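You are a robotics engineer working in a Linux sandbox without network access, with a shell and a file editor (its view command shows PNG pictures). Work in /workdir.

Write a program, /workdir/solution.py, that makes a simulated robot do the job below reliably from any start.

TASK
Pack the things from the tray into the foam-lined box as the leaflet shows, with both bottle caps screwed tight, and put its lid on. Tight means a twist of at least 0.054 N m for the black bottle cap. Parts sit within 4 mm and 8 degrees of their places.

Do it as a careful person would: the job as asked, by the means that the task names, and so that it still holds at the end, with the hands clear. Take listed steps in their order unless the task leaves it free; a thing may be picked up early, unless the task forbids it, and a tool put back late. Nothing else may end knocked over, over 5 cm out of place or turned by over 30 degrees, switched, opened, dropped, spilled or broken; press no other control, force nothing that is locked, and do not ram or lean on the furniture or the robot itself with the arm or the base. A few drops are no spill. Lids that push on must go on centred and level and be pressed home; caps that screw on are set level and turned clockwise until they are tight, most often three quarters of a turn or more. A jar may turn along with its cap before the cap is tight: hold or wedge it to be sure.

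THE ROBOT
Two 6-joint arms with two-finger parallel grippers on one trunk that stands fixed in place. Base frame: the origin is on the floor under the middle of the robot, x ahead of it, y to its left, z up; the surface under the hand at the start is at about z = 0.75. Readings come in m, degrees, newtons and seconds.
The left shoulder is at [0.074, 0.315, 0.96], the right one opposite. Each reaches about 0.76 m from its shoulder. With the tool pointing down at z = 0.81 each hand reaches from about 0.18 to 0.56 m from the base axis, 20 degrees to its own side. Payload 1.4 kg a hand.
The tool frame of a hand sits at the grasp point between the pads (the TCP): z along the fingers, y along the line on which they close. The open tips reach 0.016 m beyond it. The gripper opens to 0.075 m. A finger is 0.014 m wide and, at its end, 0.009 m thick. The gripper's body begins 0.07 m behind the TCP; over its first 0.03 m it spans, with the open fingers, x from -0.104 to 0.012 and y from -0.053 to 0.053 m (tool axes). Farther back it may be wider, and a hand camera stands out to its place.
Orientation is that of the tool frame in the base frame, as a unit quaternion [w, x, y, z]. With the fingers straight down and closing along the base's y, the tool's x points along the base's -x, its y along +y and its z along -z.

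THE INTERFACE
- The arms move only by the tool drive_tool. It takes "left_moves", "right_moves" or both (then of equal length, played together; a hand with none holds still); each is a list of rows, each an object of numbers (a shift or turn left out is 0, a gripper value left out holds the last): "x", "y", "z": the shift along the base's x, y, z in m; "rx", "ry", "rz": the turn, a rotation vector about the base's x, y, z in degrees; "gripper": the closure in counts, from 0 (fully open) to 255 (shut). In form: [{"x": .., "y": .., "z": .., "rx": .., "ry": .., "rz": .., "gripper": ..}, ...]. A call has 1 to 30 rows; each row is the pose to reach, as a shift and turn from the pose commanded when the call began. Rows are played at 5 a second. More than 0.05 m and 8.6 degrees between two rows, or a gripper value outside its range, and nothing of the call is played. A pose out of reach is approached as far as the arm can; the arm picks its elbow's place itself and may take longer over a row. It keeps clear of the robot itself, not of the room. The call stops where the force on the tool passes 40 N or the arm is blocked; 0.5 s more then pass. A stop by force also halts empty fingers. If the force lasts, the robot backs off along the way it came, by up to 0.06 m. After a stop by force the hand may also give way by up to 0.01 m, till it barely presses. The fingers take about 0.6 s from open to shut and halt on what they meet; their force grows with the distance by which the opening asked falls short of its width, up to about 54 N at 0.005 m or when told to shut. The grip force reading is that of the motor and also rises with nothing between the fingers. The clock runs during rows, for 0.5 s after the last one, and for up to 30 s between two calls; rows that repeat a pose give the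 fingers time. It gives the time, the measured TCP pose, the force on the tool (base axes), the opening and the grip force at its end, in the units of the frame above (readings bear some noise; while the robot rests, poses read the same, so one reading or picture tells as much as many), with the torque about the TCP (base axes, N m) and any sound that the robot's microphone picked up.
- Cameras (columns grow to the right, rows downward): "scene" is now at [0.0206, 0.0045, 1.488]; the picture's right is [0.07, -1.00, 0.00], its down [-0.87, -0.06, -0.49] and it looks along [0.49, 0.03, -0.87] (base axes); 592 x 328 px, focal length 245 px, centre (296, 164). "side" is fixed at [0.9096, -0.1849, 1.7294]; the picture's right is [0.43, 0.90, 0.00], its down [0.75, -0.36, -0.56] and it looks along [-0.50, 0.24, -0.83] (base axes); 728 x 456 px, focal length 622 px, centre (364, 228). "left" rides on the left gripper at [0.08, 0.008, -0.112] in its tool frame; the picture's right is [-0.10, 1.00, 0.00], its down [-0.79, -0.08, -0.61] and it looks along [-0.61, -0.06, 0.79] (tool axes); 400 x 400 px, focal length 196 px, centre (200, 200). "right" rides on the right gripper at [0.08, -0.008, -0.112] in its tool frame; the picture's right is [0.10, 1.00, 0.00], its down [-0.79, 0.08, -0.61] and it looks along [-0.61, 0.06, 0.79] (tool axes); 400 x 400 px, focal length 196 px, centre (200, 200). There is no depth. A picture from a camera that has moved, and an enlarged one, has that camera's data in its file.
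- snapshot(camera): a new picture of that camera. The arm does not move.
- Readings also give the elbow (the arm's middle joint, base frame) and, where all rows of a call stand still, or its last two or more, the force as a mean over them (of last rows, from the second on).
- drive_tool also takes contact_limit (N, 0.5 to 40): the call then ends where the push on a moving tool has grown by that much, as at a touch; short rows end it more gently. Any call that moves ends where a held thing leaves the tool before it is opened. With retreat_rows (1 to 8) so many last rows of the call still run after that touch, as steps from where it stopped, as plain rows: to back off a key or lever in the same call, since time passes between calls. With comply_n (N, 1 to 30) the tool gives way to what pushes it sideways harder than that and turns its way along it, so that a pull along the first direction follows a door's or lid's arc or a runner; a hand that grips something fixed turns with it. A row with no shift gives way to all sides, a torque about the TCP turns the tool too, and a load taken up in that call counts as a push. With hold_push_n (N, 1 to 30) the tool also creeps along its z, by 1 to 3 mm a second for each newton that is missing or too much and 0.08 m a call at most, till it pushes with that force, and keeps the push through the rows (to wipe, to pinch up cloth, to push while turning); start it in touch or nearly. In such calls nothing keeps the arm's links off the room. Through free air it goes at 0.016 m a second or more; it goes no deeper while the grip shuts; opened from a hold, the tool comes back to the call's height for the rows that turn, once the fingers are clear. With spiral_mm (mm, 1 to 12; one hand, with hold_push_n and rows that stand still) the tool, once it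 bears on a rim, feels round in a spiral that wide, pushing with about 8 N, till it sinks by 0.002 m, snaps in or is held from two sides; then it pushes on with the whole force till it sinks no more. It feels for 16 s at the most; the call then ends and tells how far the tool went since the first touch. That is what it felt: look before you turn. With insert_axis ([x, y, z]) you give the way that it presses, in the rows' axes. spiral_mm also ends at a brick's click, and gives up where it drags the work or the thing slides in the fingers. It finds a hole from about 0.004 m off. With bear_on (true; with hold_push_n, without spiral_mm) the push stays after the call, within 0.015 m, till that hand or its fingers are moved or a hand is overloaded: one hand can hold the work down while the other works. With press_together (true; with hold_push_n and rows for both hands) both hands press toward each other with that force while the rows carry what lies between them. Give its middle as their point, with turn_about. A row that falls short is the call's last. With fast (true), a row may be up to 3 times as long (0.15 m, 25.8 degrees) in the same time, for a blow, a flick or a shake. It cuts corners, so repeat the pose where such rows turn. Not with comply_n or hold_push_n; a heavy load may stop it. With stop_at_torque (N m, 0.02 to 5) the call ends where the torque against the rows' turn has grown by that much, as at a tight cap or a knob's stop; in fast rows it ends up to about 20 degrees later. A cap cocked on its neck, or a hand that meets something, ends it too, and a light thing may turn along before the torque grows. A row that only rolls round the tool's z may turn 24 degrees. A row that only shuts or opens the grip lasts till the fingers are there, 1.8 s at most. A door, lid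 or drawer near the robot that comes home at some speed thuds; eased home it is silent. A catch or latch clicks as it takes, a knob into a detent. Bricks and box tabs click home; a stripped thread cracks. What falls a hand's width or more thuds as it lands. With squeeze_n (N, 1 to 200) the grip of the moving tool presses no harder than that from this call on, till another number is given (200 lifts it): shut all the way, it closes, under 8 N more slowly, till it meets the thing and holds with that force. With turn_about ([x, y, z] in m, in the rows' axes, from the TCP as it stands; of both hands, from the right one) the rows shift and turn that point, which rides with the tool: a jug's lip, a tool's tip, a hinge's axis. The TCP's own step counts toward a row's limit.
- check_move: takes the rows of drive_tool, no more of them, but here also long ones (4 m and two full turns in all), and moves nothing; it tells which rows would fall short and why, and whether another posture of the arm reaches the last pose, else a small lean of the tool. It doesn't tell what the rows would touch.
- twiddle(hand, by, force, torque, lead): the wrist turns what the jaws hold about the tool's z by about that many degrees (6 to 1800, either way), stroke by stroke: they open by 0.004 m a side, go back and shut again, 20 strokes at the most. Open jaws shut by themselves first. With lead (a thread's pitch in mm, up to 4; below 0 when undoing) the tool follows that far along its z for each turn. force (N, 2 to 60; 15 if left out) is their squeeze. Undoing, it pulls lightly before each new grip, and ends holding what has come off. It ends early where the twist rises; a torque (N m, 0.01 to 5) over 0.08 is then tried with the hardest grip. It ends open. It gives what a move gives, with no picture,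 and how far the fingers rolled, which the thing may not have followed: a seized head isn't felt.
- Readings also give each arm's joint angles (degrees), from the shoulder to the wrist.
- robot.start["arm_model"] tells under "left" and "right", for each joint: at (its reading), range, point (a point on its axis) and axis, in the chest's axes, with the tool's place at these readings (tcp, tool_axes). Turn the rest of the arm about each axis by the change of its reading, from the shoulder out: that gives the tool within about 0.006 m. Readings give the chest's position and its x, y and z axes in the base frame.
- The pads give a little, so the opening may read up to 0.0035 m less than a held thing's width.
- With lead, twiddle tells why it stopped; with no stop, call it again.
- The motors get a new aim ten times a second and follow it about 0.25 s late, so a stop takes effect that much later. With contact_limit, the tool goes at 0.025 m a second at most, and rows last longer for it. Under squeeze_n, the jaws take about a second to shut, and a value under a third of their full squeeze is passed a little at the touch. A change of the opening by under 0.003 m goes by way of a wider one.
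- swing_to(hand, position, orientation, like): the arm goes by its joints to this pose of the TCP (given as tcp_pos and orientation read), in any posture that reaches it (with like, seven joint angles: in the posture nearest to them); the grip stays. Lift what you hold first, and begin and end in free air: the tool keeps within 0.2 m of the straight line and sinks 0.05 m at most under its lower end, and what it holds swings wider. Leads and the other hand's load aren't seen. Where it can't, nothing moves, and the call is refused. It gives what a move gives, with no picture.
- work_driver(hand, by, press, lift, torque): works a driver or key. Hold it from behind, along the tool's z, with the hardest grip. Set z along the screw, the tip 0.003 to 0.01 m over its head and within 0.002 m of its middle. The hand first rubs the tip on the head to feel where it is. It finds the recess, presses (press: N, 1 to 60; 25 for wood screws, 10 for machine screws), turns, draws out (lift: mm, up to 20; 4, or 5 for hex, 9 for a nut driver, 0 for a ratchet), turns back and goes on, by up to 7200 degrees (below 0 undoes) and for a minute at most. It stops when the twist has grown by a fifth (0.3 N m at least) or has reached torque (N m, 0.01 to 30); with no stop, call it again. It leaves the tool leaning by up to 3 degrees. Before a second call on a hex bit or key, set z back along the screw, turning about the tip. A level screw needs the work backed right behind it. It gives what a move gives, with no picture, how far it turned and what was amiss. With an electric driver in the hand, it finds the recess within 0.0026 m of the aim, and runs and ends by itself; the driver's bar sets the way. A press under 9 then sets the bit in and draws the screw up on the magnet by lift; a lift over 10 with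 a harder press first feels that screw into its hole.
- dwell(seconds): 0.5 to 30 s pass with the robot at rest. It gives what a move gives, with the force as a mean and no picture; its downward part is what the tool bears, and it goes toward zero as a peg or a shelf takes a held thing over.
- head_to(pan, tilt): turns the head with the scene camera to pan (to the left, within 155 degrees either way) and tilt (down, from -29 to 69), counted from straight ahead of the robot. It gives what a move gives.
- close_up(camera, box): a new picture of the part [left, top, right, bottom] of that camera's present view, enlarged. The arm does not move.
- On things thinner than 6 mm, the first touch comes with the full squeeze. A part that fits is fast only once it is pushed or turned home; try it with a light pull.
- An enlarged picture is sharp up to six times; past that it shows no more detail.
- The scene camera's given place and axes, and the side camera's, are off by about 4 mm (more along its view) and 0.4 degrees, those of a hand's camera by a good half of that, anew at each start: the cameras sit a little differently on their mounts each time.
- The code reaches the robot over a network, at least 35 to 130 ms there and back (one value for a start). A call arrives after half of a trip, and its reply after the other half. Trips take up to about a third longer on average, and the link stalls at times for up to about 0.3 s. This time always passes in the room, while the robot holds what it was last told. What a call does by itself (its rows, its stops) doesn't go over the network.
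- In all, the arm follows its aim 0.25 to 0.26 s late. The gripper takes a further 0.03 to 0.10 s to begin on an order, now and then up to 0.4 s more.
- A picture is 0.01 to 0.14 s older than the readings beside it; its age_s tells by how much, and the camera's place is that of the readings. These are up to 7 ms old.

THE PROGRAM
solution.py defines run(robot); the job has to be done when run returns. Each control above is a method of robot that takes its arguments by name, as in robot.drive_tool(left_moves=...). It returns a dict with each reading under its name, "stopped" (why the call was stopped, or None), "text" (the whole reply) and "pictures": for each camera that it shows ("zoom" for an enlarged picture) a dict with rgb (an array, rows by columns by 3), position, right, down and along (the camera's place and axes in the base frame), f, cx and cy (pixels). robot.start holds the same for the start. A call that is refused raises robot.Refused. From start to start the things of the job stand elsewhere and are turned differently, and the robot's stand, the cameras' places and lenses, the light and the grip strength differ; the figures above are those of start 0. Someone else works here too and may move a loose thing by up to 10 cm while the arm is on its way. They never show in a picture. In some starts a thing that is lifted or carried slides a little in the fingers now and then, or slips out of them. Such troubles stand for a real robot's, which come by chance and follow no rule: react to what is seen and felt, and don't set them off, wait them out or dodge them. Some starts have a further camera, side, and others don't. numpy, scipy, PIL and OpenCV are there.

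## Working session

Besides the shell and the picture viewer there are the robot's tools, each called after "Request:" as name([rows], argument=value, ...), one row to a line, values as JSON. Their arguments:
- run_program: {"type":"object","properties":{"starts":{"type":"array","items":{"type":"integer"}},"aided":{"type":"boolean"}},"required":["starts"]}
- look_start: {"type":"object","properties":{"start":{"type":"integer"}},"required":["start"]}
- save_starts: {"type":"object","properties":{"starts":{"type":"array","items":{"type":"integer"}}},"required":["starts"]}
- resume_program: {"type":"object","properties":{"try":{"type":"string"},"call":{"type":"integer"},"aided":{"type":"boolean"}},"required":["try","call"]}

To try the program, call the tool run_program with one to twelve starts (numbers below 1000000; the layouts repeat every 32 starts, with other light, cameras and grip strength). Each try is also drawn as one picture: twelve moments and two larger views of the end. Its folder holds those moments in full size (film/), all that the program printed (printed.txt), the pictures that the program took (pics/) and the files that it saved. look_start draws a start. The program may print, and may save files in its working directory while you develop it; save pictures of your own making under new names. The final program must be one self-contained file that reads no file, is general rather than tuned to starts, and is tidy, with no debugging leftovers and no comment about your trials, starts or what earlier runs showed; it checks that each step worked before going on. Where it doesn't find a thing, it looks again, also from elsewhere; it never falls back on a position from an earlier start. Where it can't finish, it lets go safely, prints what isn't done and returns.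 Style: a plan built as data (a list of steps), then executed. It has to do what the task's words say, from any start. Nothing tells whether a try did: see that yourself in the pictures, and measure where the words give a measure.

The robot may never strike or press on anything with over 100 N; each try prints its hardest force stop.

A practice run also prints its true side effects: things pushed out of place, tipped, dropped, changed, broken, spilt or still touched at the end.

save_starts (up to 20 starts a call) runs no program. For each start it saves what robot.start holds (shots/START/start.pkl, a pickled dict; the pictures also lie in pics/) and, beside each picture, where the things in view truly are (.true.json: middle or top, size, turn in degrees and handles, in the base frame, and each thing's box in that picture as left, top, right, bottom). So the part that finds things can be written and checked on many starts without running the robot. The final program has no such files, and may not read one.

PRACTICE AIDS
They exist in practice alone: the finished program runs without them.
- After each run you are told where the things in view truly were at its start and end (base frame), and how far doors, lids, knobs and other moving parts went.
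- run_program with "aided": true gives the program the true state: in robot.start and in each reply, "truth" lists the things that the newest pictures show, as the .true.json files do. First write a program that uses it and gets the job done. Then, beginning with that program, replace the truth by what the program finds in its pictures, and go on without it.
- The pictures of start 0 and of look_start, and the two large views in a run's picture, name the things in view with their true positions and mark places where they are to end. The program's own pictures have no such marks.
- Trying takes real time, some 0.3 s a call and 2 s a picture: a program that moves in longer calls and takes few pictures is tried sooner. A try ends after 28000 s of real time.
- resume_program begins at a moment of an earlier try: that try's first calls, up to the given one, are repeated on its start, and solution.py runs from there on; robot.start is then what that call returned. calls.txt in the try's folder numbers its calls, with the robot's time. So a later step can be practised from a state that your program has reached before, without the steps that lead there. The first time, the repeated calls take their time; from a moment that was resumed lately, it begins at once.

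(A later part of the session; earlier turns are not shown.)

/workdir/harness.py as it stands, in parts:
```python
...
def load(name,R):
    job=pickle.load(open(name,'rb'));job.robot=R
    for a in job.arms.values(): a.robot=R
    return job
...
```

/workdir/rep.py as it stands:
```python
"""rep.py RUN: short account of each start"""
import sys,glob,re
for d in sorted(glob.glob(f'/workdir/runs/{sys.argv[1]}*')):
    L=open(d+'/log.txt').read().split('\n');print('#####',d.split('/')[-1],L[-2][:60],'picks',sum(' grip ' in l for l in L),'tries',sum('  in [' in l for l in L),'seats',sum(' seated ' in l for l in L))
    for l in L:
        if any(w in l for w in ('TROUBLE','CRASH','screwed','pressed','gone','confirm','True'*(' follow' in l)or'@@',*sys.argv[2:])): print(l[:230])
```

```bash
cd /workdir && python rep.py 031; cat src/75_work.py
```

```text
##### 031_start107 [1147 1712s 130c] saved 13 picks 30 tries 26 seats 18
[217 404s 46c]  screwed 552 0.86 [0.1 0.5 -0.3 | -1.8 0.4 -0.0] [ 18.088 -54.572  61.913]
[370 636s 62c]  screwed 558 0.88 [-0.1 0.4 2.7 | -0.6 -0.8 -0.2] [-18.632 -56.49   64.693]
[1141 1702s 129c]  pressed [-0.4 -0.1 -1.3 | 0.1 0.1 0.0] [ 0.4 -0.1 10. ] []
##### 031_start108 [815 1313s 88c] saved 13 picks 19 tries 23 seats 19
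[214 405s 39c]  screwed 576 0.81 [0.3 0.2 -0.9 | -0.4 0.7 0.1] [ 18.417 -54.656  60.946]
[289 537s 44c]  screwed 546 0.79 [-0.1 -0.5 1.9 | 1.0 -0.8 -0.1] [-16.242 -54.801  63.854]
[571 923s 68c] TROUBLE pack the tubes Trouble('the fingers did not get round the white tube') reach_round:1807<pick:1810<pack:1739<attempt:2128
[809 1302s 88c]  pressed [-1.1 0.8 -0.8 | 0.1 0.2 -0.1] [ 1.7  2.2 10.8] []
##### 031_start109 [567 1096s 92c] == let go 1 picks 6 tries 8 seats 5
[88 216s 44c] confirm brown bottle 0.63 402 [0.7 0.3 -0.8 | 0.3 0.3 -1.7]
[232 424s 53c]  screwed 558 0.74 [0.2 0.2 -1.7 | -0.2 0.6 -0.1] [ 18.462 -55.087  60.211]
[308 544s 57c]  screwed 546 0.68 [0.3 -0.4 -1.8 | 1.2 0.8 0.0] [-17.892 -54.263  60.141]
[356 606s 62c] TROUBLE pack the soap and the batteries Trouble('the left arm was stopped: out of reach') travel:878<hover:1791<deliver:1752<pack:1740<attempt:2128
[384 674s 66c] TROUBLE pack the soap and the batteries Trouble('the left arm was stopped: out of reach') travel:878<tour:1494<survey:1513<recover:2095<attempt:2128
[413 746s 71c] TROUBLE pack the soap and the batteries Trouble('the left arm was stopped: out of reach') travel:878<tour:1494<survey:1513<recover:2095<attempt:2128
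[442 818s 76c] TROUBLE pack the soap and the batteries Trouble('the left arm was stopped: out of reach') travel:878<tour:1494<survey:1513<recover:2095<attempt:2128
[470 888s 80c] TROUBLE pack the soap and the batteries Trouble('the left arm was stopped: out of reach') travel:878<tour:1494<survey:1513<recover:2095<attempt:2128
[525 1012s 87c] TROUBLE pack the soap and the batteries Lost('the box is not where it was') fit_box:1459<corrected:1897<insert:1866<deliver:1769<pack:1740
[553 1076s 92c] TROUBLE pack the soap and the batteries Lost('the box is not where it was') fit_box:1459<check_box:1463<deliver:1757<pack:1740<attempt:2128
[567 1096s 92c] TROUBLE let go Trouble('something is in the way of the battery') set_down:1948<put_back:2102<attempt:2128
##### 031_start110 [931 1554s 147c] saved 13 picks 20 tries 25 seats 20
[90 223s 46c] confirm heater 0.48 603 [0.6 -0.3 -0.2 | 0.1 -0.4 1.8]
[97 253s 60c] confirm heater 0.17 689 [0.2 -3.4 -2.2 | 4.9 0.3 0.7]
[153 360s 76c] TROUBLE pack the bottles Lost('the heater is not where it was') check_around:1620<reach_round:1798<pick:1810<pack:1739<attempt:2128
[302 632s 93c]  screwed 558 0.66 [0.1 0.3 1.8 | -0.5 0.3 0.0] [ 19.161 -54.068  63.648]
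[380 762s 96c]  screwed 558 0.71 [-0.1 -0.1 -0.7 | 1.1 0.8 -0.1] [-17.62  -54.624  61.338]
[740 1242s 132c] TROUBLE pack the cartons Trouble('the fingers did not get round the thread') reach_round:1807<pick:1810<pack:1739<attempt:2128
[925 1543s 147c]  pressed [-0.8 -0.2 -0.3 | 0.1 0.2 0.1] [ 2.9  2.8 10. ] []
##### 031_start111 [1065 1636s 117c] saved 13 picks 23 tries 48 seats 18
[243 441s 45c]  screwed 576 0.77 [-0.6 0.2 -2.7 | -0.5 -1.2 -0.1] [ 18.083 -54.917  59.08 ]
[319 578s 53c]  screwed 576 0.85 [-0.2 -0.3 1.8 | 0.9 -0.6 0.0] [-17.57  -56.003  63.586]
[483 777s 68c] TROUBLE pack the soap and the batteries Trouble('the battery does not go into its place') insert:1871<deliver:1769<pack:1740<attempt:2128
[589 946s 77c] TROUBLE pack the soap and the batteries Trouble('the battery does not go into its place') insert:1871<deliver:1769<pack:1740<attempt:2128
[1059 1625s 117c]  pressed [0.1 -0.6 -0.3 | 0.3 0.3 0.1] [2.7 2.6 9.8] []
##### 031_start112 [1194 2817s 686c] == let go 1 picks 16 tries 27 seats 12
[202 383s 42c]  screwed 546 0.79 [0.1 0.0 -0.3 | 0.0 -0.2 0.0] [ 18.468 -54.657  61.701]
[279 473s 51c] TROUBLE screw on the brown bottle's cap Trouble('the cap does not go into its place') insert:1871<deliver:1769<pack:1740<screw_on:2016<attempt:2128
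[371 682s 65c]  screwed 558 0.76 [-0.2 -0.1 1.0 | 0.1 -0.1 0.2] [-16.951 -54.6    62.921]
[673 1095s 101c] TROUBLE pack the tubes Lost('the green tube has slipped out of the fingers') check_hold:1830<pick:1823<pack:1739<attempt:2128
[763 1365s 199c] TROUBLE pack the tubes Trouble('not found: green tube') survey:1528<recover:2095<attempt:2128
[855 1683s 287c] confirm green tube 0.48 294 [-3.6 -0.2 1.1 | -0.2 0.3 0.0]
[855 1683s 299c] TROUBLE pack the tubes Trouble('not found: green tube') survey:1528<recover:2095<attempt:2128
[938 1949s 402c] TROUBLE pack the tubes Trouble('not found: green tube') survey:1528<recover:2095<attempt:2128
[1021 2236s 497c] TROUBLE pack the tubes Trouble('not found: green tube') survey:1528<recover:2095<attempt:2128
[1070 2401s 521c] confirm green tube 0.4 185 [1.3 -0.3 1.4 | 0.3 -2.4 -0.1]
[1111 2540s 591c] TROUBLE pack the tubes Trouble('not found: green tube') survey:1528<recover:2095<attempt:2128
[1194 2817s 686c] TROUBLE pack the tubes Trouble('not found: green tube') survey:1528<recover:2095<attempt:2128
##### 031_start113 [429 982s 102c] == let go 1 picks 2 tries 2 seats 2
[145 279s 36c] TROUBLE screw on the teal bottle's cap Trouble('the left arm was stopped: out of reach') travel:878<hover:1791<reach_round:1796<pick:1810<pack:1739
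[193 401s 48c] TROUBLE screw on the teal bottle's cap Trouble('the left arm was stopped: out of reach') travel:878<hover:1791<reach_round:1796<pick:1810<pack:1739
[236 518s 59c] TROUBLE screw on the teal bottle's cap Trouble('the left arm was stopped: out of reach') travel:878<hover:1791<reach_round:1796<pick:1810<pack:1739
[283 634s 68c] TROUBLE screw on the teal bottle's cap Trouble('the left arm was stopped: out of reach') travel:878<hover:1791<reach_round:1796<pick:1810<pack:1739
[330 745s 79c] TROUBLE screw on the teal bottle's cap Trouble('the left arm was stopped: out of reach') travel:878<hover:1791<reach_round:1796<pick:1810<pack:1739
[381 867s 91c] TROUBLE screw on the teal bottle's cap Trouble('the left arm was stopped: out of reach') travel:878<hover:1791<reach_round:1796<pick:1810<pack:1739
[429 982s 102c] TROUBLE screw on the teal bottle's cap Trouble('the left arm was stopped: out of reach') travel:878<hover:1791<reach_round:1796<pick:1810<pack:1739
##### 031_start114 [779 1273s 92c] saved 13 picks 21 tries 20 seats 20
[204 406s 40c]  screwed 594 0.79 [0.4 -0.3 -0.6 | 0.7 1.0 0.0] [ 18.373 -54.198  61.351]
[302 569s 50c]  screwed 546 0.81 [-0.1 -0.0 0.8 | 0.5 0.5 0.0] [-17.413 -55.234  62.686]
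[728 1178s 86c] TROUBLE check the box and put the lid on Lost('the lid has slipped out of the fingers') check_hold:1830<pick:1823<pack:1739<close:2065<attempt:2128
[773 1263s 92c]  pressed [-0.5 1.2 -1.1 | 0.4 0.3 0.0] [1.8 1.3 7.6] []
# ---------------------------------------------------------------- carrying parts

SQUEEZE, FIRM_SQUEEZE = 30, 50  # N
HEAVY = ('battery', 'adaptor', 'heater', 'lid')
PROBE = 0.014                   # how far a part is sent into its place, to feel whether it enters
LID_PRESS = 0.018               # how far the hand is sent past the lid's seat; the soft arm makes that about 9 N


class Packer(Bench):
    errand = None   # the place that the carried part is meant for, and the room that it is to leave free
    source = None   # the pose from which it was taken

    def seats(self, name):
        """The poses at which a part may be let go in its place, and what each costs."""
        place = PLACES[name]
        if place.kind == 'cap':
            yaws = np.arange(0, 360, 30) * DEG
            return self.box @ shift(place.x, place.y, place.floor) @ turn(Z, yaws), 0 * yaws
        if name == 'lid':
            poses = self.box @ shift(z=place.floor) @ turn(Z, [0, np.pi])
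            return poses, 2.0 * (poses[:, :3, X] @ self.lid.pose[:3, X] < 0)
        ways = [(0, 0, 0), (0.007, 0, 0.4)]
        if abs(place.y) > 0.04:
            ways += [(0.011, np.sign(place.y) * tilt * DEG, 0.5 + 0.15 * tilt) for tilt in (4, 8)]
        poses = [shift(place.x, place.y, place.floor + drop) @ turn(X, tilt) @ turn(Z, yaw)
                 for drop, tilt, _ in ways for yaw in (0, np.pi)]
        return self.box @ np.array(poses), np.repeat([cost for *_, cost in ways], 2)

    def bottle_for(self, cap):
        return self.packed(cap.replace('cap', 'bottle'))

    def rests(self, part, keep_free=()):
        """The free poses on the tray and the lid at which a part may be set down, and what each costs."""
        if part is self.lid:
            return self.lid_place[None], np.zeros(1)
        others = [other.body for other in self.parts if other not in (part, self.lid)]
        others += [(self.box, BOX.solids), (self.lid.pose, LID.solids[1:]), self.leaflet(), *keep_free]
        upright = part.pose[Z, Z] > 0.7
        on_tray = resting_places(part.shape, self.tray @ shift(z=TRAY_FLOOR * MM), (0.157, 0.137), others, upright)
        on_lid = resting_places(part.shape, self.lid.pose @ shift(z=LID_TOP * MM), (0.13, 0.09), others, upright)
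        return np.concatenate([on_tray[0], on_lid[0]]), np.r_[on_tray[1], on_lid[1] + 0.8]

    def plan(self, part, place, keep_free=(), without=()):
        """The next carry of a part toward its place (with none: aside) or, if a hand holds it, the rest of this carry."""
        arms, grasps, obstacles = list(self.arms.values()), grasps_for(part.kind), self.obstacles(part, *without)
        holder = self.holder_of(part)
        if holder:
            grasps = Grasps(np.concatenate([grasps.tools, [inverse(holder.held)]]), np.r_[grasps.widths, holder.opening],
                            np.r_[grasps.costs, 3])
            take = np.full((len(arms), len(grasps.costs)), np.inf)
            take[arms.index(holder), -1] = -3
        else:
            take = np.array([station_costs(arm, part.pose, grasps, obstacles) for arm in arms])
        if place is None:
            ends, leave = [None], np.zeros((1, take.size))
        else:
            ends, prices = self.seats(place)
            leave = np.array([np.concatenate([station_costs(arm, end, grasps, obstacles) + price + 0.8 * self.blind(arm, end, grasps)
                                              for arm in arms]) for end, price in zip(ends, prices)])
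        leg = first_leg(arms, grasps, take.ravel(), leave, ends, lambda: self.rests(part, keep_free), obstacles, bool(place))
        cost = leg.cost if leg else np.inf
        if not holder and part is not self.lid and part.pose[Z, Z] > 0.95 and take.min() > 0.7:
            askew = askew_grasps(part.kind)
            for arm in arms:
                costs = station_costs(arm, part.pose, askew, obstacles) + askew.costs + 2.5 * CARRY_COST + leave.min()
                if costs.min() < cost:
                    cost, best = costs.min(), costs.argmin()
                    leg = Leg(arm, askew.tools[best], askew.widths[best], None, False, cost)
        return leg

    def blind(self, arm, end, grasps):
        """For each grasp, whether a wall of the box would hide the place from the hand's camera."""
        mouth = inverse(self.box) @ shift(z=0.02) @ end
        return hidden((mouth @ grasps.tools @ arm.model.mount)[:, :3, 3], mouth[:3, 3], box_shape().solids[:4], 0)

    def choose(self, places):
        """The next carry for one of the places: its part, its errand and its leg."""
        for place in places:
            options = [(part, (place, ()), self.plan(part, place)) for part in self.loose(PLACES[place].kind)]
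            options = [option for option in options if option[2]]
            if options:
                return min(options, key=lambda option: option[2].cost)
        for place in places:
            for part in self.loose(PLACES[place].kind):
                option = self.clear_way(part, place)
                if option:
                    return option
        raise Trouble(f'no way was found to pack the {places[0]}')

    def clear_way(self, part, place):
        """A carry that takes away one of the loose parts that keep the hand from this one."""
        near = sorted(set(self.loose()) - {part, self.lid}, key=lambda other: gap(other.pose, part.pose)[0])
        for without in [*([other] for other in near[:6]), *itertools.combinations(near[:5], 2), near]:
            leg = self.plan(part, place, (), without)
            if leg is None:
                continue
            hand = [(leg.arm.above(part.pose @ leg.grasp, height), open_hand(leg.width)) for height in (0, 0.03)]
            for other in without:
                if clearance(other.shape.solids, other.pose, hand)[0] < 0.006:
                    aside = self.plan(other, None, hand)
                    if aside:
                        return other, (None, hand), aside
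        return None

    def pack(self, *places):
        """Puts parts into these places, in any order."""
        for _ in range(10 * len(places)):
            waiting = [place for place in places if not self.packed(place)]
            if not waiting:
                return
            arm, leg = self.holder(), None
            if not arm:
                part, self.errand, leg = self.choose(waiting)
                arm = leg.arm
                t = part.pose @ leg.grasp
                LOG(part.kind, self.errand[0], arm.side, 'final' if leg.final else 'askew' if leg.end is None else 'rest', 'cost %.1f slant %.0f tilt %.0f' % (leg.cost, np.arccos(np.clip(-t[2, 2], -1, 1)) / DEG, np.arcsin(t[2, 1]) / DEG), leg.grasp[:3, 3] / MM, leg.grasp[:3, 1])
                self.pick(arm, part, leg)
            self.deliver(arm, leg)
        raise Trouble(f'the {waiting[0]} does not get to its place')

    def deliver(self, arm, leg):
        """Takes the part in a hand to its place or to a resting place."""
        part, arrived = arm.part, False
        for _ in range(5):
            if not self.still_fits(arm, leg):
                leg, arrived = self.plan(part, *self.errand) or self.way_back(arm), False
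                LOG(' replanned', leg.final, leg.cost)
            if arrived:
                break
            self.hover(arm, leg.end @ inverse(arm.held))
            part.pose, before = arm.tool @ arm.held, self.box
            view = arm.look(np.vstack([part.corners, leg.end[:3, 3]]), 0.07)
            self.check_hold(arm, view)
            if leg.final:
                self.check_box([view], leg.end, spread(0.5, (4, 4, 2)))
                leg.end = self.box @ inverse(before) @ leg.end
                if part.kind == 'cap':
                    bottle = self.bottle_for(self.errand[0])
                    self.sight(arm, bottle, (0.5, 0.5, 2), (0.8, 0.8, 0.4), 0.02)
                    leg.end[:2, 3] = apply(bottle.pose, (0, 0, bottle.shape.high[Z]))[0, :2]
            else:
                self.check_around(arm)
            arrived = True
        else:
            raise Trouble(f'the {part.kind} keeps moving in the fingers')
        if leg.final:
            self.insert(arm, self.errand[0], inverse(self.box) @ leg.end)
        else:
            self.set_down(arm, leg.end)

    def hold_cost(self, arm, pose, least):
        """What it costs to leave the part in a hand at a pose, as it now sits in the fingers."""
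        hold = Grasps(inverse(arm.held)[None], np.array([arm.opening]), np.zeros(1))
        return station_costs(arm, pose, hold, self.obstacles(), least)[0]

    def still_fits(self, arm, leg):
        return leg is not None and leg.end is not None and (leg.end is self.source or self.hold_cost(arm, leg.end, LEAST_ROOM / 3) < np.inf)

    def way_back(self, arm):
        """A leg that takes the part in a hand to any resting place, or else to where it was taken."""
        poses, prices = self.rests(arm.part)
        costs = reach_costs(arm, poses @ inverse(arm.held)) + prices
        for best in np.argsort(costs)[:150]:
            if self.hold_cost(arm, poses[best], LEAST_ROOM) < np.inf:
                return Leg(arm, inverse(arm.held), arm.opening, poses[best], False, costs[best])
        return Leg(arm, inverse(arm.held), arm.opening, self.source, False, np.inf)

    def hover(self, arm, tool, opening=None):
        self.call(arm).travel(arm.above(tool, LIFT), self.surroundings(), opening)
        arm.settle(arm.above(tool, LIFT), 0.004)

    def reach_round(self, arm, part, grasp, width):
        """Brings the open fingers round a part, looking at it on the way down."""
        self.hover(arm, part.pose @ grasp, width + 2 * FINGER_GAP)
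        self.sight(arm, part, (0.3, 0.3, 3), (4, 4, 1), 0.02)
        self.check_around(arm)
        arm.column(part.pose @ grasp, 0.03)
        arm.settle(arm.above(part.pose @ grasp, 0.03), 0.002)
        self.sight(arm, part, (0.3, 0.3, 1), (1, 1, 0.7))
        tool = part.pose @ grasp
        arm.column(tool, 0, 0.01, gain=0)
        LOG(' down', D(tool, arm.tool), arm.force)
        if arm.tool[Z, 3] > tool[Z, 3] + 0.007 or not arm.settle(tool, 0.0015):
            arm.mishaps.append(tool)
            raise Trouble(f'the fingers did not get round the {part.kind}')

    def pick(self, arm, part, leg):
        self.reach_round(arm, part, leg.grasp, leg.width)
        found = fit(part.shape, part.pose, [arm.look(part.corners)], part.doubt(0.3, 0.5), self.blockers(part))
        LOG(' last sight', round(found.support, 2), found.count, D(part.pose, found.pose))
        part.pose, tool = found.pose if found.support > 0.4 else part.pose, arm.tool
        arm.grip(0, FIRM_SQUEEZE if part.kind in HEAVY else SQUEEZE)
        LOG(' grip', arm.opening, leg.width, D(tool, arm.tool), arm.force)
        if arm.empty:
            arm.mishaps.append(tool)
            raise Lost(f'the fingers missed the {part.kind}')
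        shares = (1, 0.7, 0.4, 0) if leg.end is None else (1,)
        arm.taken = [squared(inverse(tool) @ part.pose, part.kind, share) for share in shares]
        arm.part, arm.held, self.source = part, arm.taken[0], part.pose
        arm.rise()
        self.check_hold(arm, arm.look(apply(arm.tool @ arm.held, part.shape.corners), 0.02))
        LOG(' opening', arm.opening)

    def check_hold(self, arm, view):
        """Brings up to date how a part sits in the fingers."""
        part, walls = arm.part, [(self.box, box_shape().solids[:4])]
        if arm.empty:
            raise Lost(f'the {part.kind} has slipped out of the fingers')

        def near(held, turns, shifts):
            return fit(part.shape, arm.tool @ held, [view], lever(inverse(held)) @ spread(turns, shifts), walls)

        if len(arm.taken) > 1:
            fits = [near(held, 3, 2) for held in arm.taken]
            LOG(' askew', [(round(f.support, 2), D(arm.taken[0], inverse(arm.tool) @ f.pose)) for f in fits], D(arm.taken[0], arm.taken[-1]))
            arm.taken = [inverse(arm.tool) @ max(fits, key=lambda found: found.support).pose]
        found, slid = near(arm.taken[0], 0.8, 0.7), near(arm.taken[0], (1, 6, 1), (4, 0.7, 4))
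        if max(found.support, slid.support) < 0.5:
            slid = max(slid, near(arm.taken[0], (1, 15, 1), (8, 0.7, 8)), key=lambda one: one.support)
        LOG(' hold', round(found.support, 2), round(slid.support, 2), found.count, D(arm.taken[0], inverse(arm.tool) @ found.pose), D(arm.taken[0], inverse(arm.tool) @ slid.pose))
        if slid.support > found.support + (0.25 if part.kind == 'cap' else 0.1):
            found, arm.taken = slid, [inverse(arm.tool) @ slid.pose]
        SHOW(view, part.shape, found.pose)
        part.pose, arm.held = found.pose, inverse(arm.tool) @ found.pose

    def insert(self, arm, name, seat):
        """Lowers the part in a hand into its place, to a pose in the box's frame, and lets it go."""
        part, place = arm.part, PLACES[name]
        depth = place.mouth - seat[Z, 3]
        mouth, probe = shift(z=depth) @ seat, min(depth, PROBE)
        arm.ease(self.box @ mouth @ inverse(arm.held), 0.028, 0.018)
        view = self.look_at_mouth(arm, mouth)
        self.check_hold(arm, view)
        self.check_box([view], self.box @ mouth, spread(0.3, 1.5))
        tool = self.box @ mouth @ inverse(arm.held)
        arm.ease(tool, 0.012, 0.008, 0.004)
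        LOG(' at', D(self.box @ mouth, arm.tool @ arm.held))
        for hop in range(14):
            arm.column(tool, -probe, 0.005, gain=0)
            LOG(' in', D(self.box @ mouth, arm.tool @ arm.held), arm.force)
            if arm.tool[Z, 3] < tool[Z, 3] - 0.6 * probe:
                break
            aside = 0.25 * MM * max(hop - 1, 0) * np.array([np.cos(2.4 * hop), np.sin(2.4 * hop)])
            blocked, tool = tool, self.corrected(arm, tool, shift(*aside) @ mouth)
            arm.column(blocked, 0.016, gain=0)
            arm.column(tool, 0.006, 0.004, gain=0)
        else:
            arm.mishaps.append(self.box @ seat @ inverse(arm.held))
            raise Trouble(f'the {part.kind} does not go into its place')
        if part is self.lid:
            arm.column(tool, -depth - LID_PRESS, 0.004, gain=0)
            LOG(' pressed', D(self.box @ seat, arm.tool @ arm.held), arm.force, TEXT(arm.text))
        if depth > probe:
            arm.column(tool, -depth, 0.004, gain=0)
            LOG(' down to', D(self.box @ seat, arm.tool @ arm.held), arm.force)
        part.pose = arm.tool @ arm.held
        self.release(arm)
        view = arm.look(part.corners, 0.03)
        self.check_box([view], part.pose, spread(0.4, (2.5, 2.5, 1.5)))
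        self.check_seat(arm, part, name, standing(*seat[:2, 3], place.floor, yaw_of(seat)), [view])

    def look_at_mouth(self, arm, mouth):
        part = arm.part
        part.pose = arm.tool @ arm.held
        return arm.look(np.vstack([part.corners, apply(self.box @ mouth, part.shape.corners[::2])]), 0.03)

    def corrected(self, arm, tool, mouth):
        """A better aim for a hand whose part has come to rest on the rim of its place.

        That the part touches the rim tells its distance from the camera, so one picture shows how far off it is.
        """
        part, view = arm.part, self.look_at_mouth(arm, mouth)
        if arm.empty:
            raise Lost(f'the {part.kind} has slipped out of the fingers')
        box = self.fit_box([view], self.box @ mouth, spread(0.5, (2, 2, 3)))
        resting = shift(z=(box @ mouth - part.pose)[Z, 3]) @ part.pose
        found = fit(part.shape, resting, [view], spread(25 * np.linalg.norm(part.shape.size), (2.5, 2.5, 0.5)),
                    [(box, box_shape().solids[:4])])
        SHOW(view, part.shape, found.pose)
        LOG(' rests', round(found.support, 2), found.count, D(box @ mouth, found.pose), D(resting, found.pose))
        arm.held = inverse(arm.tool) @ found.pose
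        arm.taken, miss = [arm.held], to_step(inverse(box @ mouth) @ found.pose)
        tool = self.box @ mouth @ to_pose(-miss * [0.6, 0.6, 0.6, 0.85, 0.85, 0]) @ inverse(self.box @ mouth) @ tool
        return shift(z=(self.box @ mouth - tool @ arm.held)[Z, 3]) @ tool

    def seat_fit(self, part, place, home, views):
        """How a part shows in its place: at home or, if the views clearly say so, caught on the way there."""
        depth, blockers = place.mouth - place.floor, self.blockers(part)
        tilts = np.minimum(0.6 * depth / part.shape.size[[Y, X]] / DEG, (4, 8))
        seated = fit(part.shape, home, views, spread(1.5, (1, 1, 2)), blockers)
        stuck = max((fit(part.shape, shift(z=share * depth) @ home, views, spread((*tilts, 2), (2.5, 2, 0.2 * depth / MM)), blockers)
                     for share in (0.4, 0.9)), key=lambda one: one.support)
        found = stuck if stuck.support > seated.support + 0.07 else seated
        LOG(' seated', part.kind, round(seated.support, 2), round(stuck.support, 2), seated.count, D(home, seated.pose), D(home, stuck.pose))
        SHOW(views[0], part.shape, found.pose)
        high = (apply(found.pose, part.shape.corners) - apply(home, part.shape.corners))[:, Z].max()
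        return found, found.support > 0.45 and high < (0.003 if part is self.lid else 0.005)

    def check_seat(self, arm, part, name, home, views):
        """Counts a part as packed if it has settled at a pose in the box's frame; in doubt it looks from all sides."""
        place, home = PLACES[name], self.box @ home
        found, sits = self.seat_fit(part, place, home, views)
        if not sits:
            part.pose, part.place = shift(z=(place.mouth - place.floor) / 2) @ home, None
            found, sits = self.seat_fit(part, place, home, self.study(arm, part))
        if not sits:
            part.pose = found.pose
            if found.support < 0.45:
                self.forget(part)
            raise Trouble(f'the {part.kind} is not in its place')
        part.pose, part.place = home, name

    def release(self, arm):
        arm.grip(arm.opening + 2 * FINGER_GAP + 1 * MM)
        arm.part = None
        arm.rise()

    def set_down(self, arm, pose):
        part, tool = arm.part, pose @ inverse(arm.held)
        arm.column(tool, 0.008)
        arm.settle(arm.above(tool, 0.008), 0.0015)
        arm.column(tool, -0.004, 0.004, gain=0)
        LOG(' set down', D(pose, arm.tool @ arm.held), arm.force)
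        if (arm.tool @ arm.held)[Z, 3] > pose[Z, 3] + 0.004:
            arm.mishaps.append(tool)
            raise Trouble(f'something is in the way of the {part.kind}')
        part.pose = pose
        self.release(arm)
        self.sight(arm, part, (0.3, 0.3, 3), (3, 3, 1), 0.02)
```

```bash
cd /workdir && cat src/50_arm.py src/55_move.py
```

```text
# ---------------------------------------------------------------- the arms

OFFSET, BASE, MOUNT, SAG = slice(0, 6), slice(6, 12), slice(12, 18), slice(18, 24)
USUAL_ERRORS = np.r_[np.zeros(7), -0.7, np.zeros(10), 0, 0.05, 0.09, 0.35, 1.08, 0] * DEG
ERROR_SIGMA = np.r_[np.array([0.7, 0.7, 1, 4, 3, 4]) * DEG, np.diag(spread(0.4, (15, 6, 6))), np.diag(spread(0.25, 2.5)),
                    np.array([0.01, 0.04, 0.06, 0.25, 0.25, 0.1]) * DEG]
PICTURE_SIGMA = spread(0.08, 0.4)
PLAY = np.array([0.095, 0.045, 0.025, 0.025, 0.025, 0.065]) * DEG   # by which a link trails its motor
FRICTION = np.array([0.11, 0.23, 0.18, 0.16, 0.12, 0.18]) * DEG     # by which a motor trails its aim


class ArmModel:
    """Where the tool and its camera truly are at given joint readings."""

    def __init__(self, side, mount):
        self.shoulder, self.mount = SHOULDER[side], mount
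        self.errors = USUAL_ERRORS.copy()
        self.covariance = np.diag(ERROR_SIGMA ** 2)
        self.sightings = []

    def tool(self, joints, errors=None):
        errors = self.errors if errors is None else errors
        true = joints + errors[OFFSET] + errors[SAG] * weight_torques(joints)
        return self.shoulder @ to_pose(errors[BASE]) @ forward(true)

    def camera_in_tool(self, errors=None):
        return self.mount @ to_pose((self.errors if errors is None else errors)[MOUNT])

    def joints(self, tool):
        """The readings at which the tool is truly at these poses."""
        joints = backward(inverse(self.shoulder @ to_pose(self.errors[BASE])) @ tool) - self.errors[OFFSET]
        return joints - self.errors[SAG] * weight_torques(joints)

    def leeway(self, tool, which=slice(0, 6)):
        """The angle by which the joints stay inside their limits; negative where a pose can't be reached.

        The elbow has to stay bent, both as it is read and as it is without the shift of the base.
        """
        true = backward(inverse(self.shoulder @ to_pose(self.errors[BASE])) @ tool)
        low, high = true - np.maximum(self.errors[OFFSET], 0), true - np.minimum(self.errors[OFFSET], 0)
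        limits = np.minimum(low - JOINT_LOW, JOINT_HIGH - high)[..., which].min(-1)
        elbow = np.minimum(low[..., 2], backward(inverse(self.shoulder) @ tool)[..., 2] + 10 * DEG)
        return np.nan_to_num(np.min([limits, (elbow + 60 * DEG) / 2, low[..., 1] + 32 * DEG], 0), nan=-1.0)

    def learn(self, joints, camera, found, landmark):
        """Takes in a fit of a landmark, seen by a camera that was thought to be at the given pose."""
        seen = inverse(camera) @ found.pose
        shake = lever(inverse(seen)) @ PICTURE_SIGMA
        noise = shake @ shake.T + inverse(found.information + inverse(spread(20, 100) ** 2))
        self.sightings.append((joints, seen, np.linalg.cholesky(inverse(noise)).T, landmark))

    def solve(self):
        """Fits the errors to all sightings and gives each one's misfit, in standard deviations."""
        joints, seen, weights, landmarks = map(np.array, zip(*self.sightings))

        def misfit(errors):
            camera = self.tool(joints, errors) @ self.camera_in_tool(errors)
            return (weights @ to_step(inverse(camera @ seen) @ landmarks)[..., None])[..., 0]

        for step in range(6):
            residual = misfit(self.errors)
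            slopes = np.stack([(misfit(self.errors + 1e-6 * e) - residual) / 1e-6 for e in np.eye(24)], -1)
            size = np.sqrt((residual ** 2).mean(1))
            trust = np.repeat(1 / (1 + (size / max(2, 2 * np.median(size))) ** 2) ** 2, 6)
            slopes = slopes.reshape(-1, 24)
            self.covariance = inverse(slopes.T * trust @ slopes + np.diag(ERROR_SIGMA ** -2))
            pull = slopes.T * trust @ residual.ravel() + (self.errors - USUAL_ERRORS) / ERROR_SIGMA ** 2
            self.errors = self.errors - self.covariance @ pull
        return size


def read_pose(reply, side):
    w, x, y, z = reply[side + '_orientation']
    pose = shift(*reply[side + '_tcp_pos'])
    pose[:3, :3] = Rotation.from_quat([x, y, z, w]).as_matrix()
    return pose


def read_joints(reply, side):
    joints = backward(inverse(SHOULDER[side]) @ read_pose(reply, side))
    if np.isnan(joints).any():
        q, sign = reply[side + '_joint angles'], 1 if side == 'left' else -1
        joints = np.array([-sign * q[0], q[1], q[3] - 90, q[4] - 90, sign * (q[5] - 90), sign * q[6]]) * DEG
    return joints


CALMING_ROWS = 5    # after a long move the hand sways on for a moment, though its readings stand still


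def attitude(shoulder, x, y, z, lean, sideways, roll):
    """Tool poses at these points, leaning away from the shoulder and to the side, and rolled."""
    bearing = np.arctan2(y - shoulder[1, 3], x - shoulder[0, 3])
    return shift(x, y, z) @ turn(Z, bearing) @ turn(Y, -lean) @ turn(X, sideways) @ turn(Z, roll) @ POINT_DOWN


def subdivide(waypoints, pace=1.0):
    """Joint angles along straight legs between the waypoints, in steps that one row can take."""
    path = []
    for a, b in zip(waypoints, waypoints[1:]):
        steps = np.diff(forward(np.linspace(a, b, 21)), axis=0)
        shifts = np.linalg.norm(steps[:, :3, 3], axis=1).max() / 0.042
        turns = np.linalg.norm(steps[:, :3, :3], axis=(1, 2)).max() / np.sqrt(2) / (7.4 * DEG)
        path += list(np.linspace(a, b, int(20 * max(shifts, turns) / pace) + 2)[1:])


class Arm:
    """Moves one arm to true poses and takes pictures with its camera."""

    def __init__(self, robot, side):
        self.robot, self.side = robot, side
        self.lens = robot.start['pictures'][side]
        self.model = ArmModel(side, inverse(read_pose(robot.start, side)) @ camera_pose(self.lens))
        self.aim = self.joints = read_joints(robot.start, side)
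        self.heading = np.zeros(6)
        self.rest = np.array([55 if side == 'left' else -55, 4, 14, -33, 0, 0]) * DEG
        self.part = self.held = None    # what the hand carries, and its pose in the tool's frame
        self.taken = []                 # the poses in that frame at which it may have been taken
        self.mishaps = []               # tool poses at which something went wrong
        self.read(robot.start)

    def read(self, reply):
        motors, self.reading = read_joints(reply, self.side), read_pose(reply, self.side)
        self.joints = np.clip(self.joints, motors - PLAY, motors + PLAY)
        self.opening = reply[self.side + '_opening']
        self.force = np.array(reply[self.side + '_ft_force'])
        self.torque = np.array(reply[self.side + '_ft_torque'])
        self.text = reply['text']

    @property
    def tool(self):
        return self.model.tool(self.joints)

    @property
    def empty(self):
        """Whether the shut fingers have nothing between them."""
        return self.opening < 0.008

    def hand(self):
        return hand_solids(round(self.opening / MM))

    def send(self, rows, opening=None, **options):
        """Plays rows of shifts and turns; gives the reason if the arm was stopped."""
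        rows = [dict(zip(('x', 'y', 'z', 'rx', 'ry', 'rz'), map(float, row))) for row in rows]
        if opening is not None:
            rows[0]['gripper'] = float(np.clip(255 * (1 - opening / WIDEST), 0, 255))
        reply = self.robot.drive_tool(**{self.side + '_moves': rows}, **options)
        self.read(reply)
        return reply['stopped'] or ('out of reach' if 'out of reach' in reply['text'] else None)

    def drive(self, path, opening=None, gain=0.7, **options):
        """Takes the joints through the rows of a path; gives the reason if the arm was stopped.

        Each aim is set ahead by the joints' friction and play. By the gain, what is still missed goes into later aims.
        """
        if np.isnan(path).any():
            raise Trouble(f'the {self.side} arm cannot reach that far')
        for first in range(0, len(path), 26):
            part, headings = np.array(path[first:first + 26]), [self.heading]
            for step in np.diff([self.joints, *part], axis=0):
                headings.append(np.clip(headings[-1] + step / (0.12 * DEG), -1, 1))
            aims = part + (FRICTION + PLAY) * headings[1:]
            before, poses = forward(self.aim), forward(subdivide([self.aim, *aims], 1.13))
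            turns = to_step(poses @ inverse(before))[:, :3] / DEG
            stopped = self.send(np.c_[poses[:, :3, 3] - before[:3, 3], turns], opening, **options)
            if stopped:
                self.aim, self.heading = self.joints, np.zeros(6)
                return stopped
            self.aim, self.heading = aims[-1] + gain * (self.joints - part[-1]), headings[-1]
        return None

    def settle(self, tool, tolerance):
        """Corrects the arm until the tool is at a pose, asking less the longer it takes; tells whether it got there."""
        for slack in (1, 1, 1, 1.2, 1.4, 1.7, 2, 2.5, 3):
            distance, angle = gap(self.tool, tool)
            if distance + 0.05 * angle < slack * tolerance:
                return True
            self.drive(subdivide([self.joints, self.model.joints(tool)]), gain=0.6)
        return gap(self.tool, tool)[0] < 4 * tolerance

    def grip(self, opening, squeeze=200):
        self.send([np.zeros(6)], opening, squeeze_n=squeeze)

    def column(self, tool, height, step=0.02, **options):
        """Goes straight up or down to some height above a tool pose, and at once onto that line."""
        now = self.tool[2, 3] - tool[2, 3]
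        heights = np.linspace(now, height, int(abs(height - now) / step) + 2)[1:]
        path = self.model.joints(self.above(tool, np.r_[heights, height]))
        return self.drive(subdivide([self.joints, *path]), **options)

    def ease(self, tool, *heights):
        """Steps down toward a tool pose. As no joint has to turn back, the hand keeps well to its line."""
        for height in heights:
            way = self.tool[Z, 3] - tool[Z, 3] - height
            if way > 0.0015:
                self.column(tool, height, max(way / 3.5, 0.0015), gain=0.6)

    def rise(self):
        """Goes straight up from where the hand has worked, slowly at first."""
        tool = self.tool
        self.column(tool, 0.025, 0.01)
        self.column(tool, LIFT)
        self.settle(self.above(tool, LIFT), 0.004)

    def room(self, tools, obstacles, enough=0.03):
        """The clearance of the hand and its load at each of the tool poses."""
        room = clearance(self.hand(), tools, obstacles, enough)
        return np.minimum(room, clearance(self.part.shape.solids, tools @ self.held, obstacles, enough)) if self.part else room

    def above(self, tools, height):
        """The tool poses raised by some height; where that is out of reach, leaning out just enough."""
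        tools = shift(z=height) @ tools
        bearing = np.arctan2(*(tools[..., :2, 3] - self.model.shoulder[:2, 3]).T[::-1])
        pivot = shift(*tools[..., :3, 3].T) @ turn(Z, bearing)
        result = tools
        for lean in np.arange(1, 250 * np.max(height), 1.5) * DEG:
            short = (self.model.leeway(result, slice(1, 4)) < 3 * DEG) & (lean < 250 * DEG * np.asarray(height))
            if not short.any():
                break
            result = np.where(short[..., None, None], pivot @ turn(Y, -lean) @ inverse(pivot) @ tools, result)
        return result

    def raised(self, joints, level):
        """Joint angles that lift the tool to some level, if it is lower and that can be reached."""
        tool = self.model.tool(joints)
        tool = self.above(tool, max(level - tool[2, 3], 0))
        return self.model.joints(tool) if self.model.leeway(tool) > 0 else joints

    def travel(self, goal, obstacles, opening=None, margin=0.02):
        """Goes to a tool pose, or to given joint angles, by a way that is clear."""
        start, end = self.joints, goal if goal.ndim == 1 else self.model.joints(goal)
        if np.isnan(end).any():
            raise Trouble('a pose is out of reach')
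        ends = self.model.tool(np.array([start, end]))
        tucked = [np.r_[joints[0], self.rest[1:5], joints[5]] for joints in (start, end)]
        ways = [[]]
        for height in (0.89, 0.92, 0.96):
            up, over = self.raised(start, height), self.raised(end, height)
            ways += [[up], [over], [up, over]]
        ways += [[up, tucked[0], over], [up, tucked[1], over], [up, *tucked, over]]
        rooms = self.room(ends, obstacles)
        for slope, way in itertools.product((0.15, 0), ways):
            tools = self.model.tool(subdivide([start, *way, end], 0.4))
            needed = 0.8 * rooms - 1 * MM + slope * np.linalg.norm(tools[:, None, :3, 3] - ends[:, :3, 3], axis=2)
            if (self.room(tools, obstacles, margin) >= np.minimum(needed.min(1), margin)).all():
                stopped = self.drive(subdivide([start, *way, *[end] * (1 + CALMING_ROWS)]), opening)
                if stopped and gap(self.tool, ends[1])[0] > 0.01:
                    raise Trouble(f'the {self.side} arm was stopped: {stopped}')
                return
        raise Trouble(f'the {self.side} arm has no clear way')

    def look(self, points=None, border=0.01):
        """A picture from the hand's camera, taken at rest; with points, enlarged to show them and a border."""
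        for attempt in range(3):
            if attempt:
                self.send([np.zeros(6)])
            pose = self.tool @ self.model.camera_in_tool()
            if points is None:
                picture = self.robot.snapshot(camera=self.side)['pictures'][self.side]
            else:
                picture = self.robot.close_up(camera=self.side, box=self.frame(pose, points, border))['pictures']['zoom']
            if gap(self.reading, camera_pose(picture) @ inverse(self.model.mount))[0] < 2.2 * MM:
                break
        return View(picture, pose, [(self.tool, self.hand()[:10])])

    def frame(self, camera, points, border):
        whole = View(self.lens, camera)
        width = whole.rgb.shape[1]
        pixels = whole.project(points).clip(0, width)
        distance = np.linalg.norm(np.mean(points, 0) - camera[:3, 3])
        size = int(np.clip(np.ptp(pixels, axis=0).max() + 2 * border * whole.focal / distance, width / 5, width))
        left, top = np.clip((pixels.min(0) + pixels.max(0) - size) / 2, 0, width - size).astype(int).tolist()
        return [left, top, left + size, top + size]

    def vantage(self, points, angles, heights, obstacles, margin, leeway, weights=1.0):
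        """A tool pose with the given lean, sideways lean and roll from which the points show best."""
        middle = points.mean(0)
        offsets = np.arange(-0.33, 0.331, 0.03)
        x, y, z = (axis.ravel() for axis in np.meshgrid(middle[0] + offsets, middle[1] + offsets, heights))
        tools = attitude(self.model.shoulder, x, y, z, *(np.array(angles) * DEG))
        wrists = apply(tools, (-0.044, 0, -0.1663))[:, 0]
        ahead = np.linalg.norm(wrists[:, :2] - self.model.shoulder[:2, 3], axis=1) > 0.2
        tools = tools[(self.model.leeway(tools) > leeway) & ahead & (np.minimum(x, wrists[:, 0]) > 0.18)]
        cameras = tools @ self.model.camera_in_tool()
        local = apply(inverse(cameras), points)
        u, v = abs(local[..., 0] / local[..., 2]), local[..., 1] / local[..., 2]
        free = np.min([0.95 - u, v + 0.95, 0.35 - v, u - v - 0.2, local[..., 2]], 0)
        distance = np.linalg.norm(local, axis=2)
        steepness = (cameras[:, None, 2, 3] - points[:, 2]) / distance
        score = (np.clip(free / 0.15, 0, 1) * steepness ** 2 / np.sqrt(distance) * weights).sum(1)
        best = np.argsort(-score)[:200]
        clear = best[(score[best] > 0) & (self.room(tools[best], obstacles, margin) >= margin)]
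        return tools[clear[0]] if len(clear) else None
```

```bash
cd /workdir && cat t55.py; python - <<'E'
import pickle,numpy as np
np.set_printoptions(precision=2,suppress=True,linewidth=220)
def recs(d):
    out=[]
    with open(f'runs/{d}/rec.pkl','rb') as f:
        while True:
            try: out.append(pickle.load(f))
            except EOFError: return out
for d,ns in (('031_start113',range(141,147)),('031_start109',range(353,358))):
    R=recs(d)
    for n in ns:
        _,name,k,r=R[n]
        print(d,n,name,{a:(len(b) if isinstance(b,list) else b) for a,b in k.items()})
        print('   ',r.get('left_joint angles'),r.get('left_tcp_pos'),r.get('stopped'))
        if 'reach' in r['text']: print(r['text'][:600])
E
```

```text
from dev import *
run=sys.argv[1];rec=loadall(f'runs/{run}/rec.pkl');side=sys.argv[2]
last=None
want=set(map(int,sys.argv[3:]))
for n,name,k,r in rec:
    if n in want:
        print('--',n,name,(r.get('stopped') or '')[:60],'t',r.get('t'))
        if name=='drive_tool':
            rows=k[side+'_moves'];b=read_pose(last,side);Q=[]
            for w in rows:
                p=b.copy();p[:3,3]+=[w['x'],w['y'],w['z']];p[:3,:3]=Rotation.from_rotvec(np.array([w['rx'],w['ry'],w['rz']])*DEG).as_matrix()@b[:3,:3];Q.append(backward(inverse(SHOULDER[side])@p))
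            Q=np.array(Q)/DEG;print('rows',len(rows),'dt',round(r['t']-last['t'],2),'from',(read_joints(last,side)/DEG).round(1),'to',Q[-1].round(1),'got',(read_joints(r,side)/DEG).round(1),'maxstep',abs(np.diff(Q,axis=0)).max(0).round(1) if len(Q)>1 else '',r[side+'_joint angles'],TEXT(r['text']))
        else:
            for c,p in r['pictures'].items(): print(c,p.get('age_s'),D(read_pose(last,side),camera_pose(p)@inverse(inverse(read_pose(rec[0][3],side))@camera_pose(rec[0][3]['pictures'][side]))))
    if side+'_tcp_pos' in r: last=r
031_start113 141 drive_tool {'left_moves': 1, 'squeeze_n': 200}
    [54.0, 36.5, 0.0, 92.9, 40.7, 81.1, -33.9] [0.3, -0.0325, 0.8182] None
031_start113 142 drive_tool {'left_moves': 4}
    [53.9, 34.2, 0.0, 90.5, 45.1, 81.1, -34.0] [0.3011, -0.0327, 0.8433] None
031_start113 143 drive_tool {'left_moves': 5}
    [53.5, 31.2, 0.0, 80.6, 58.9, 81.1, -34.3] [0.3026, -0.0307, 0.906] None
031_start113 144 close_up {'camera': 'left', 'box': 4}
    None None None
031_start113 145 drive_tool {'left_moves': 18}
    [4.3, -14.4, 0.0, 141.3, 40.7, 91.7, 1.6] [0.2543, 0.2893, 0.8725] None
t: 278.9
left_tcp_pos: [0.2543, 0.2893, 0.8725]
left_orientation: [0.108, 0.022, 0.994, 0.01]
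left_ft_force: [-0.6, -0.6, 1.4]
left_ft_torque: [-0.02, 0.02, 0.02]
left_opening: 0.0288
left_finger_force: 0.1
left_joint angles: [4.3, -14.4, 0.0, 141.3, 40.7, 91.7, 1.6]
left_elbow: [0.0173, 0.304, 1.2134]
left hand out of reach, approached as far as the arm can: row 13 (row 13: the arm would meet the robot's body; short by 0.011 m and 3.0 degrees)
right_tcp_pos: [0.24, -0.5536, 0.9598]
right_orientation: [0.115, 0.461, 0.878, -0.059]
right_ft_force: [0.2, -0.4, 0.1]
right_ft_torque: [0.0, -0.01, 
031_start113 146 drive_tool {'left_moves': 14}
    [-56.2, 3.8, 0.0, 104.4, 57.0, 90.2, -0.6] [0.2304, 0.5562, 0.9607] None
031_start109 353 drive_tool {'left_moves': 5}
    [-8.2, 57.6, 0.0, 39.8, 76.0, 88.9, 78.3] [0.5738, 0.3272, 0.8908] None
031_start109 354 drive_tool {'left_moves': 1}
    [-8.1, 56.4, 0.0, 41.1, 74.8, 88.9, 78.3] [0.5752, 0.3264, 0.8948] None
031_start109 355 close_up {'camera': 'left', 'box': 4}
    None None None
031_start109 356 drive_tool {'left_moves': 26}
    [22.6, 57.0, 0.0, 25.5, 88.9, 90.3, -8.3] [0.496, 0.1264, 0.9508] None
t: 605.7
left_tcp_pos: [0.496, 0.1264, 0.9508]
left_orientation: [0.074, 0.266, 0.961, -0.007]
left_ft_force: [-0.3, -0.1, -2.8]
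left_ft_torque: [-0.04, 0.03, -0.01]
left_opening: 0.0225
left_finger_force: 54.6
left_joint angles: [22.6, 57.0, 0.0, 25.5, 88.9, 90.3, -8.3]
left_elbow: [0.2845, 0.209, 1.1044]
left hand out of reach, approached as far as the arm can: row 19 (row 19: joint 4 at its end (1 is at the shoulder); short by 0.012 m and 7.0 degrees)
right_tcp_pos: [0.2356, -0.5523, 0.9612]
right_orientation: [0.116, 0.46, 0.878, -0.058]
right_ft_force: [0.1, -0.4, 0.4]
right_ft_torque: [0
031_start109 357 drive_tool {'left_moves': 21}
    [-54.3, 3.4, 0.0, 104.1, 57.5, 90.8, 0.6] [0.2374, 0.5506, 0.9633] None
```

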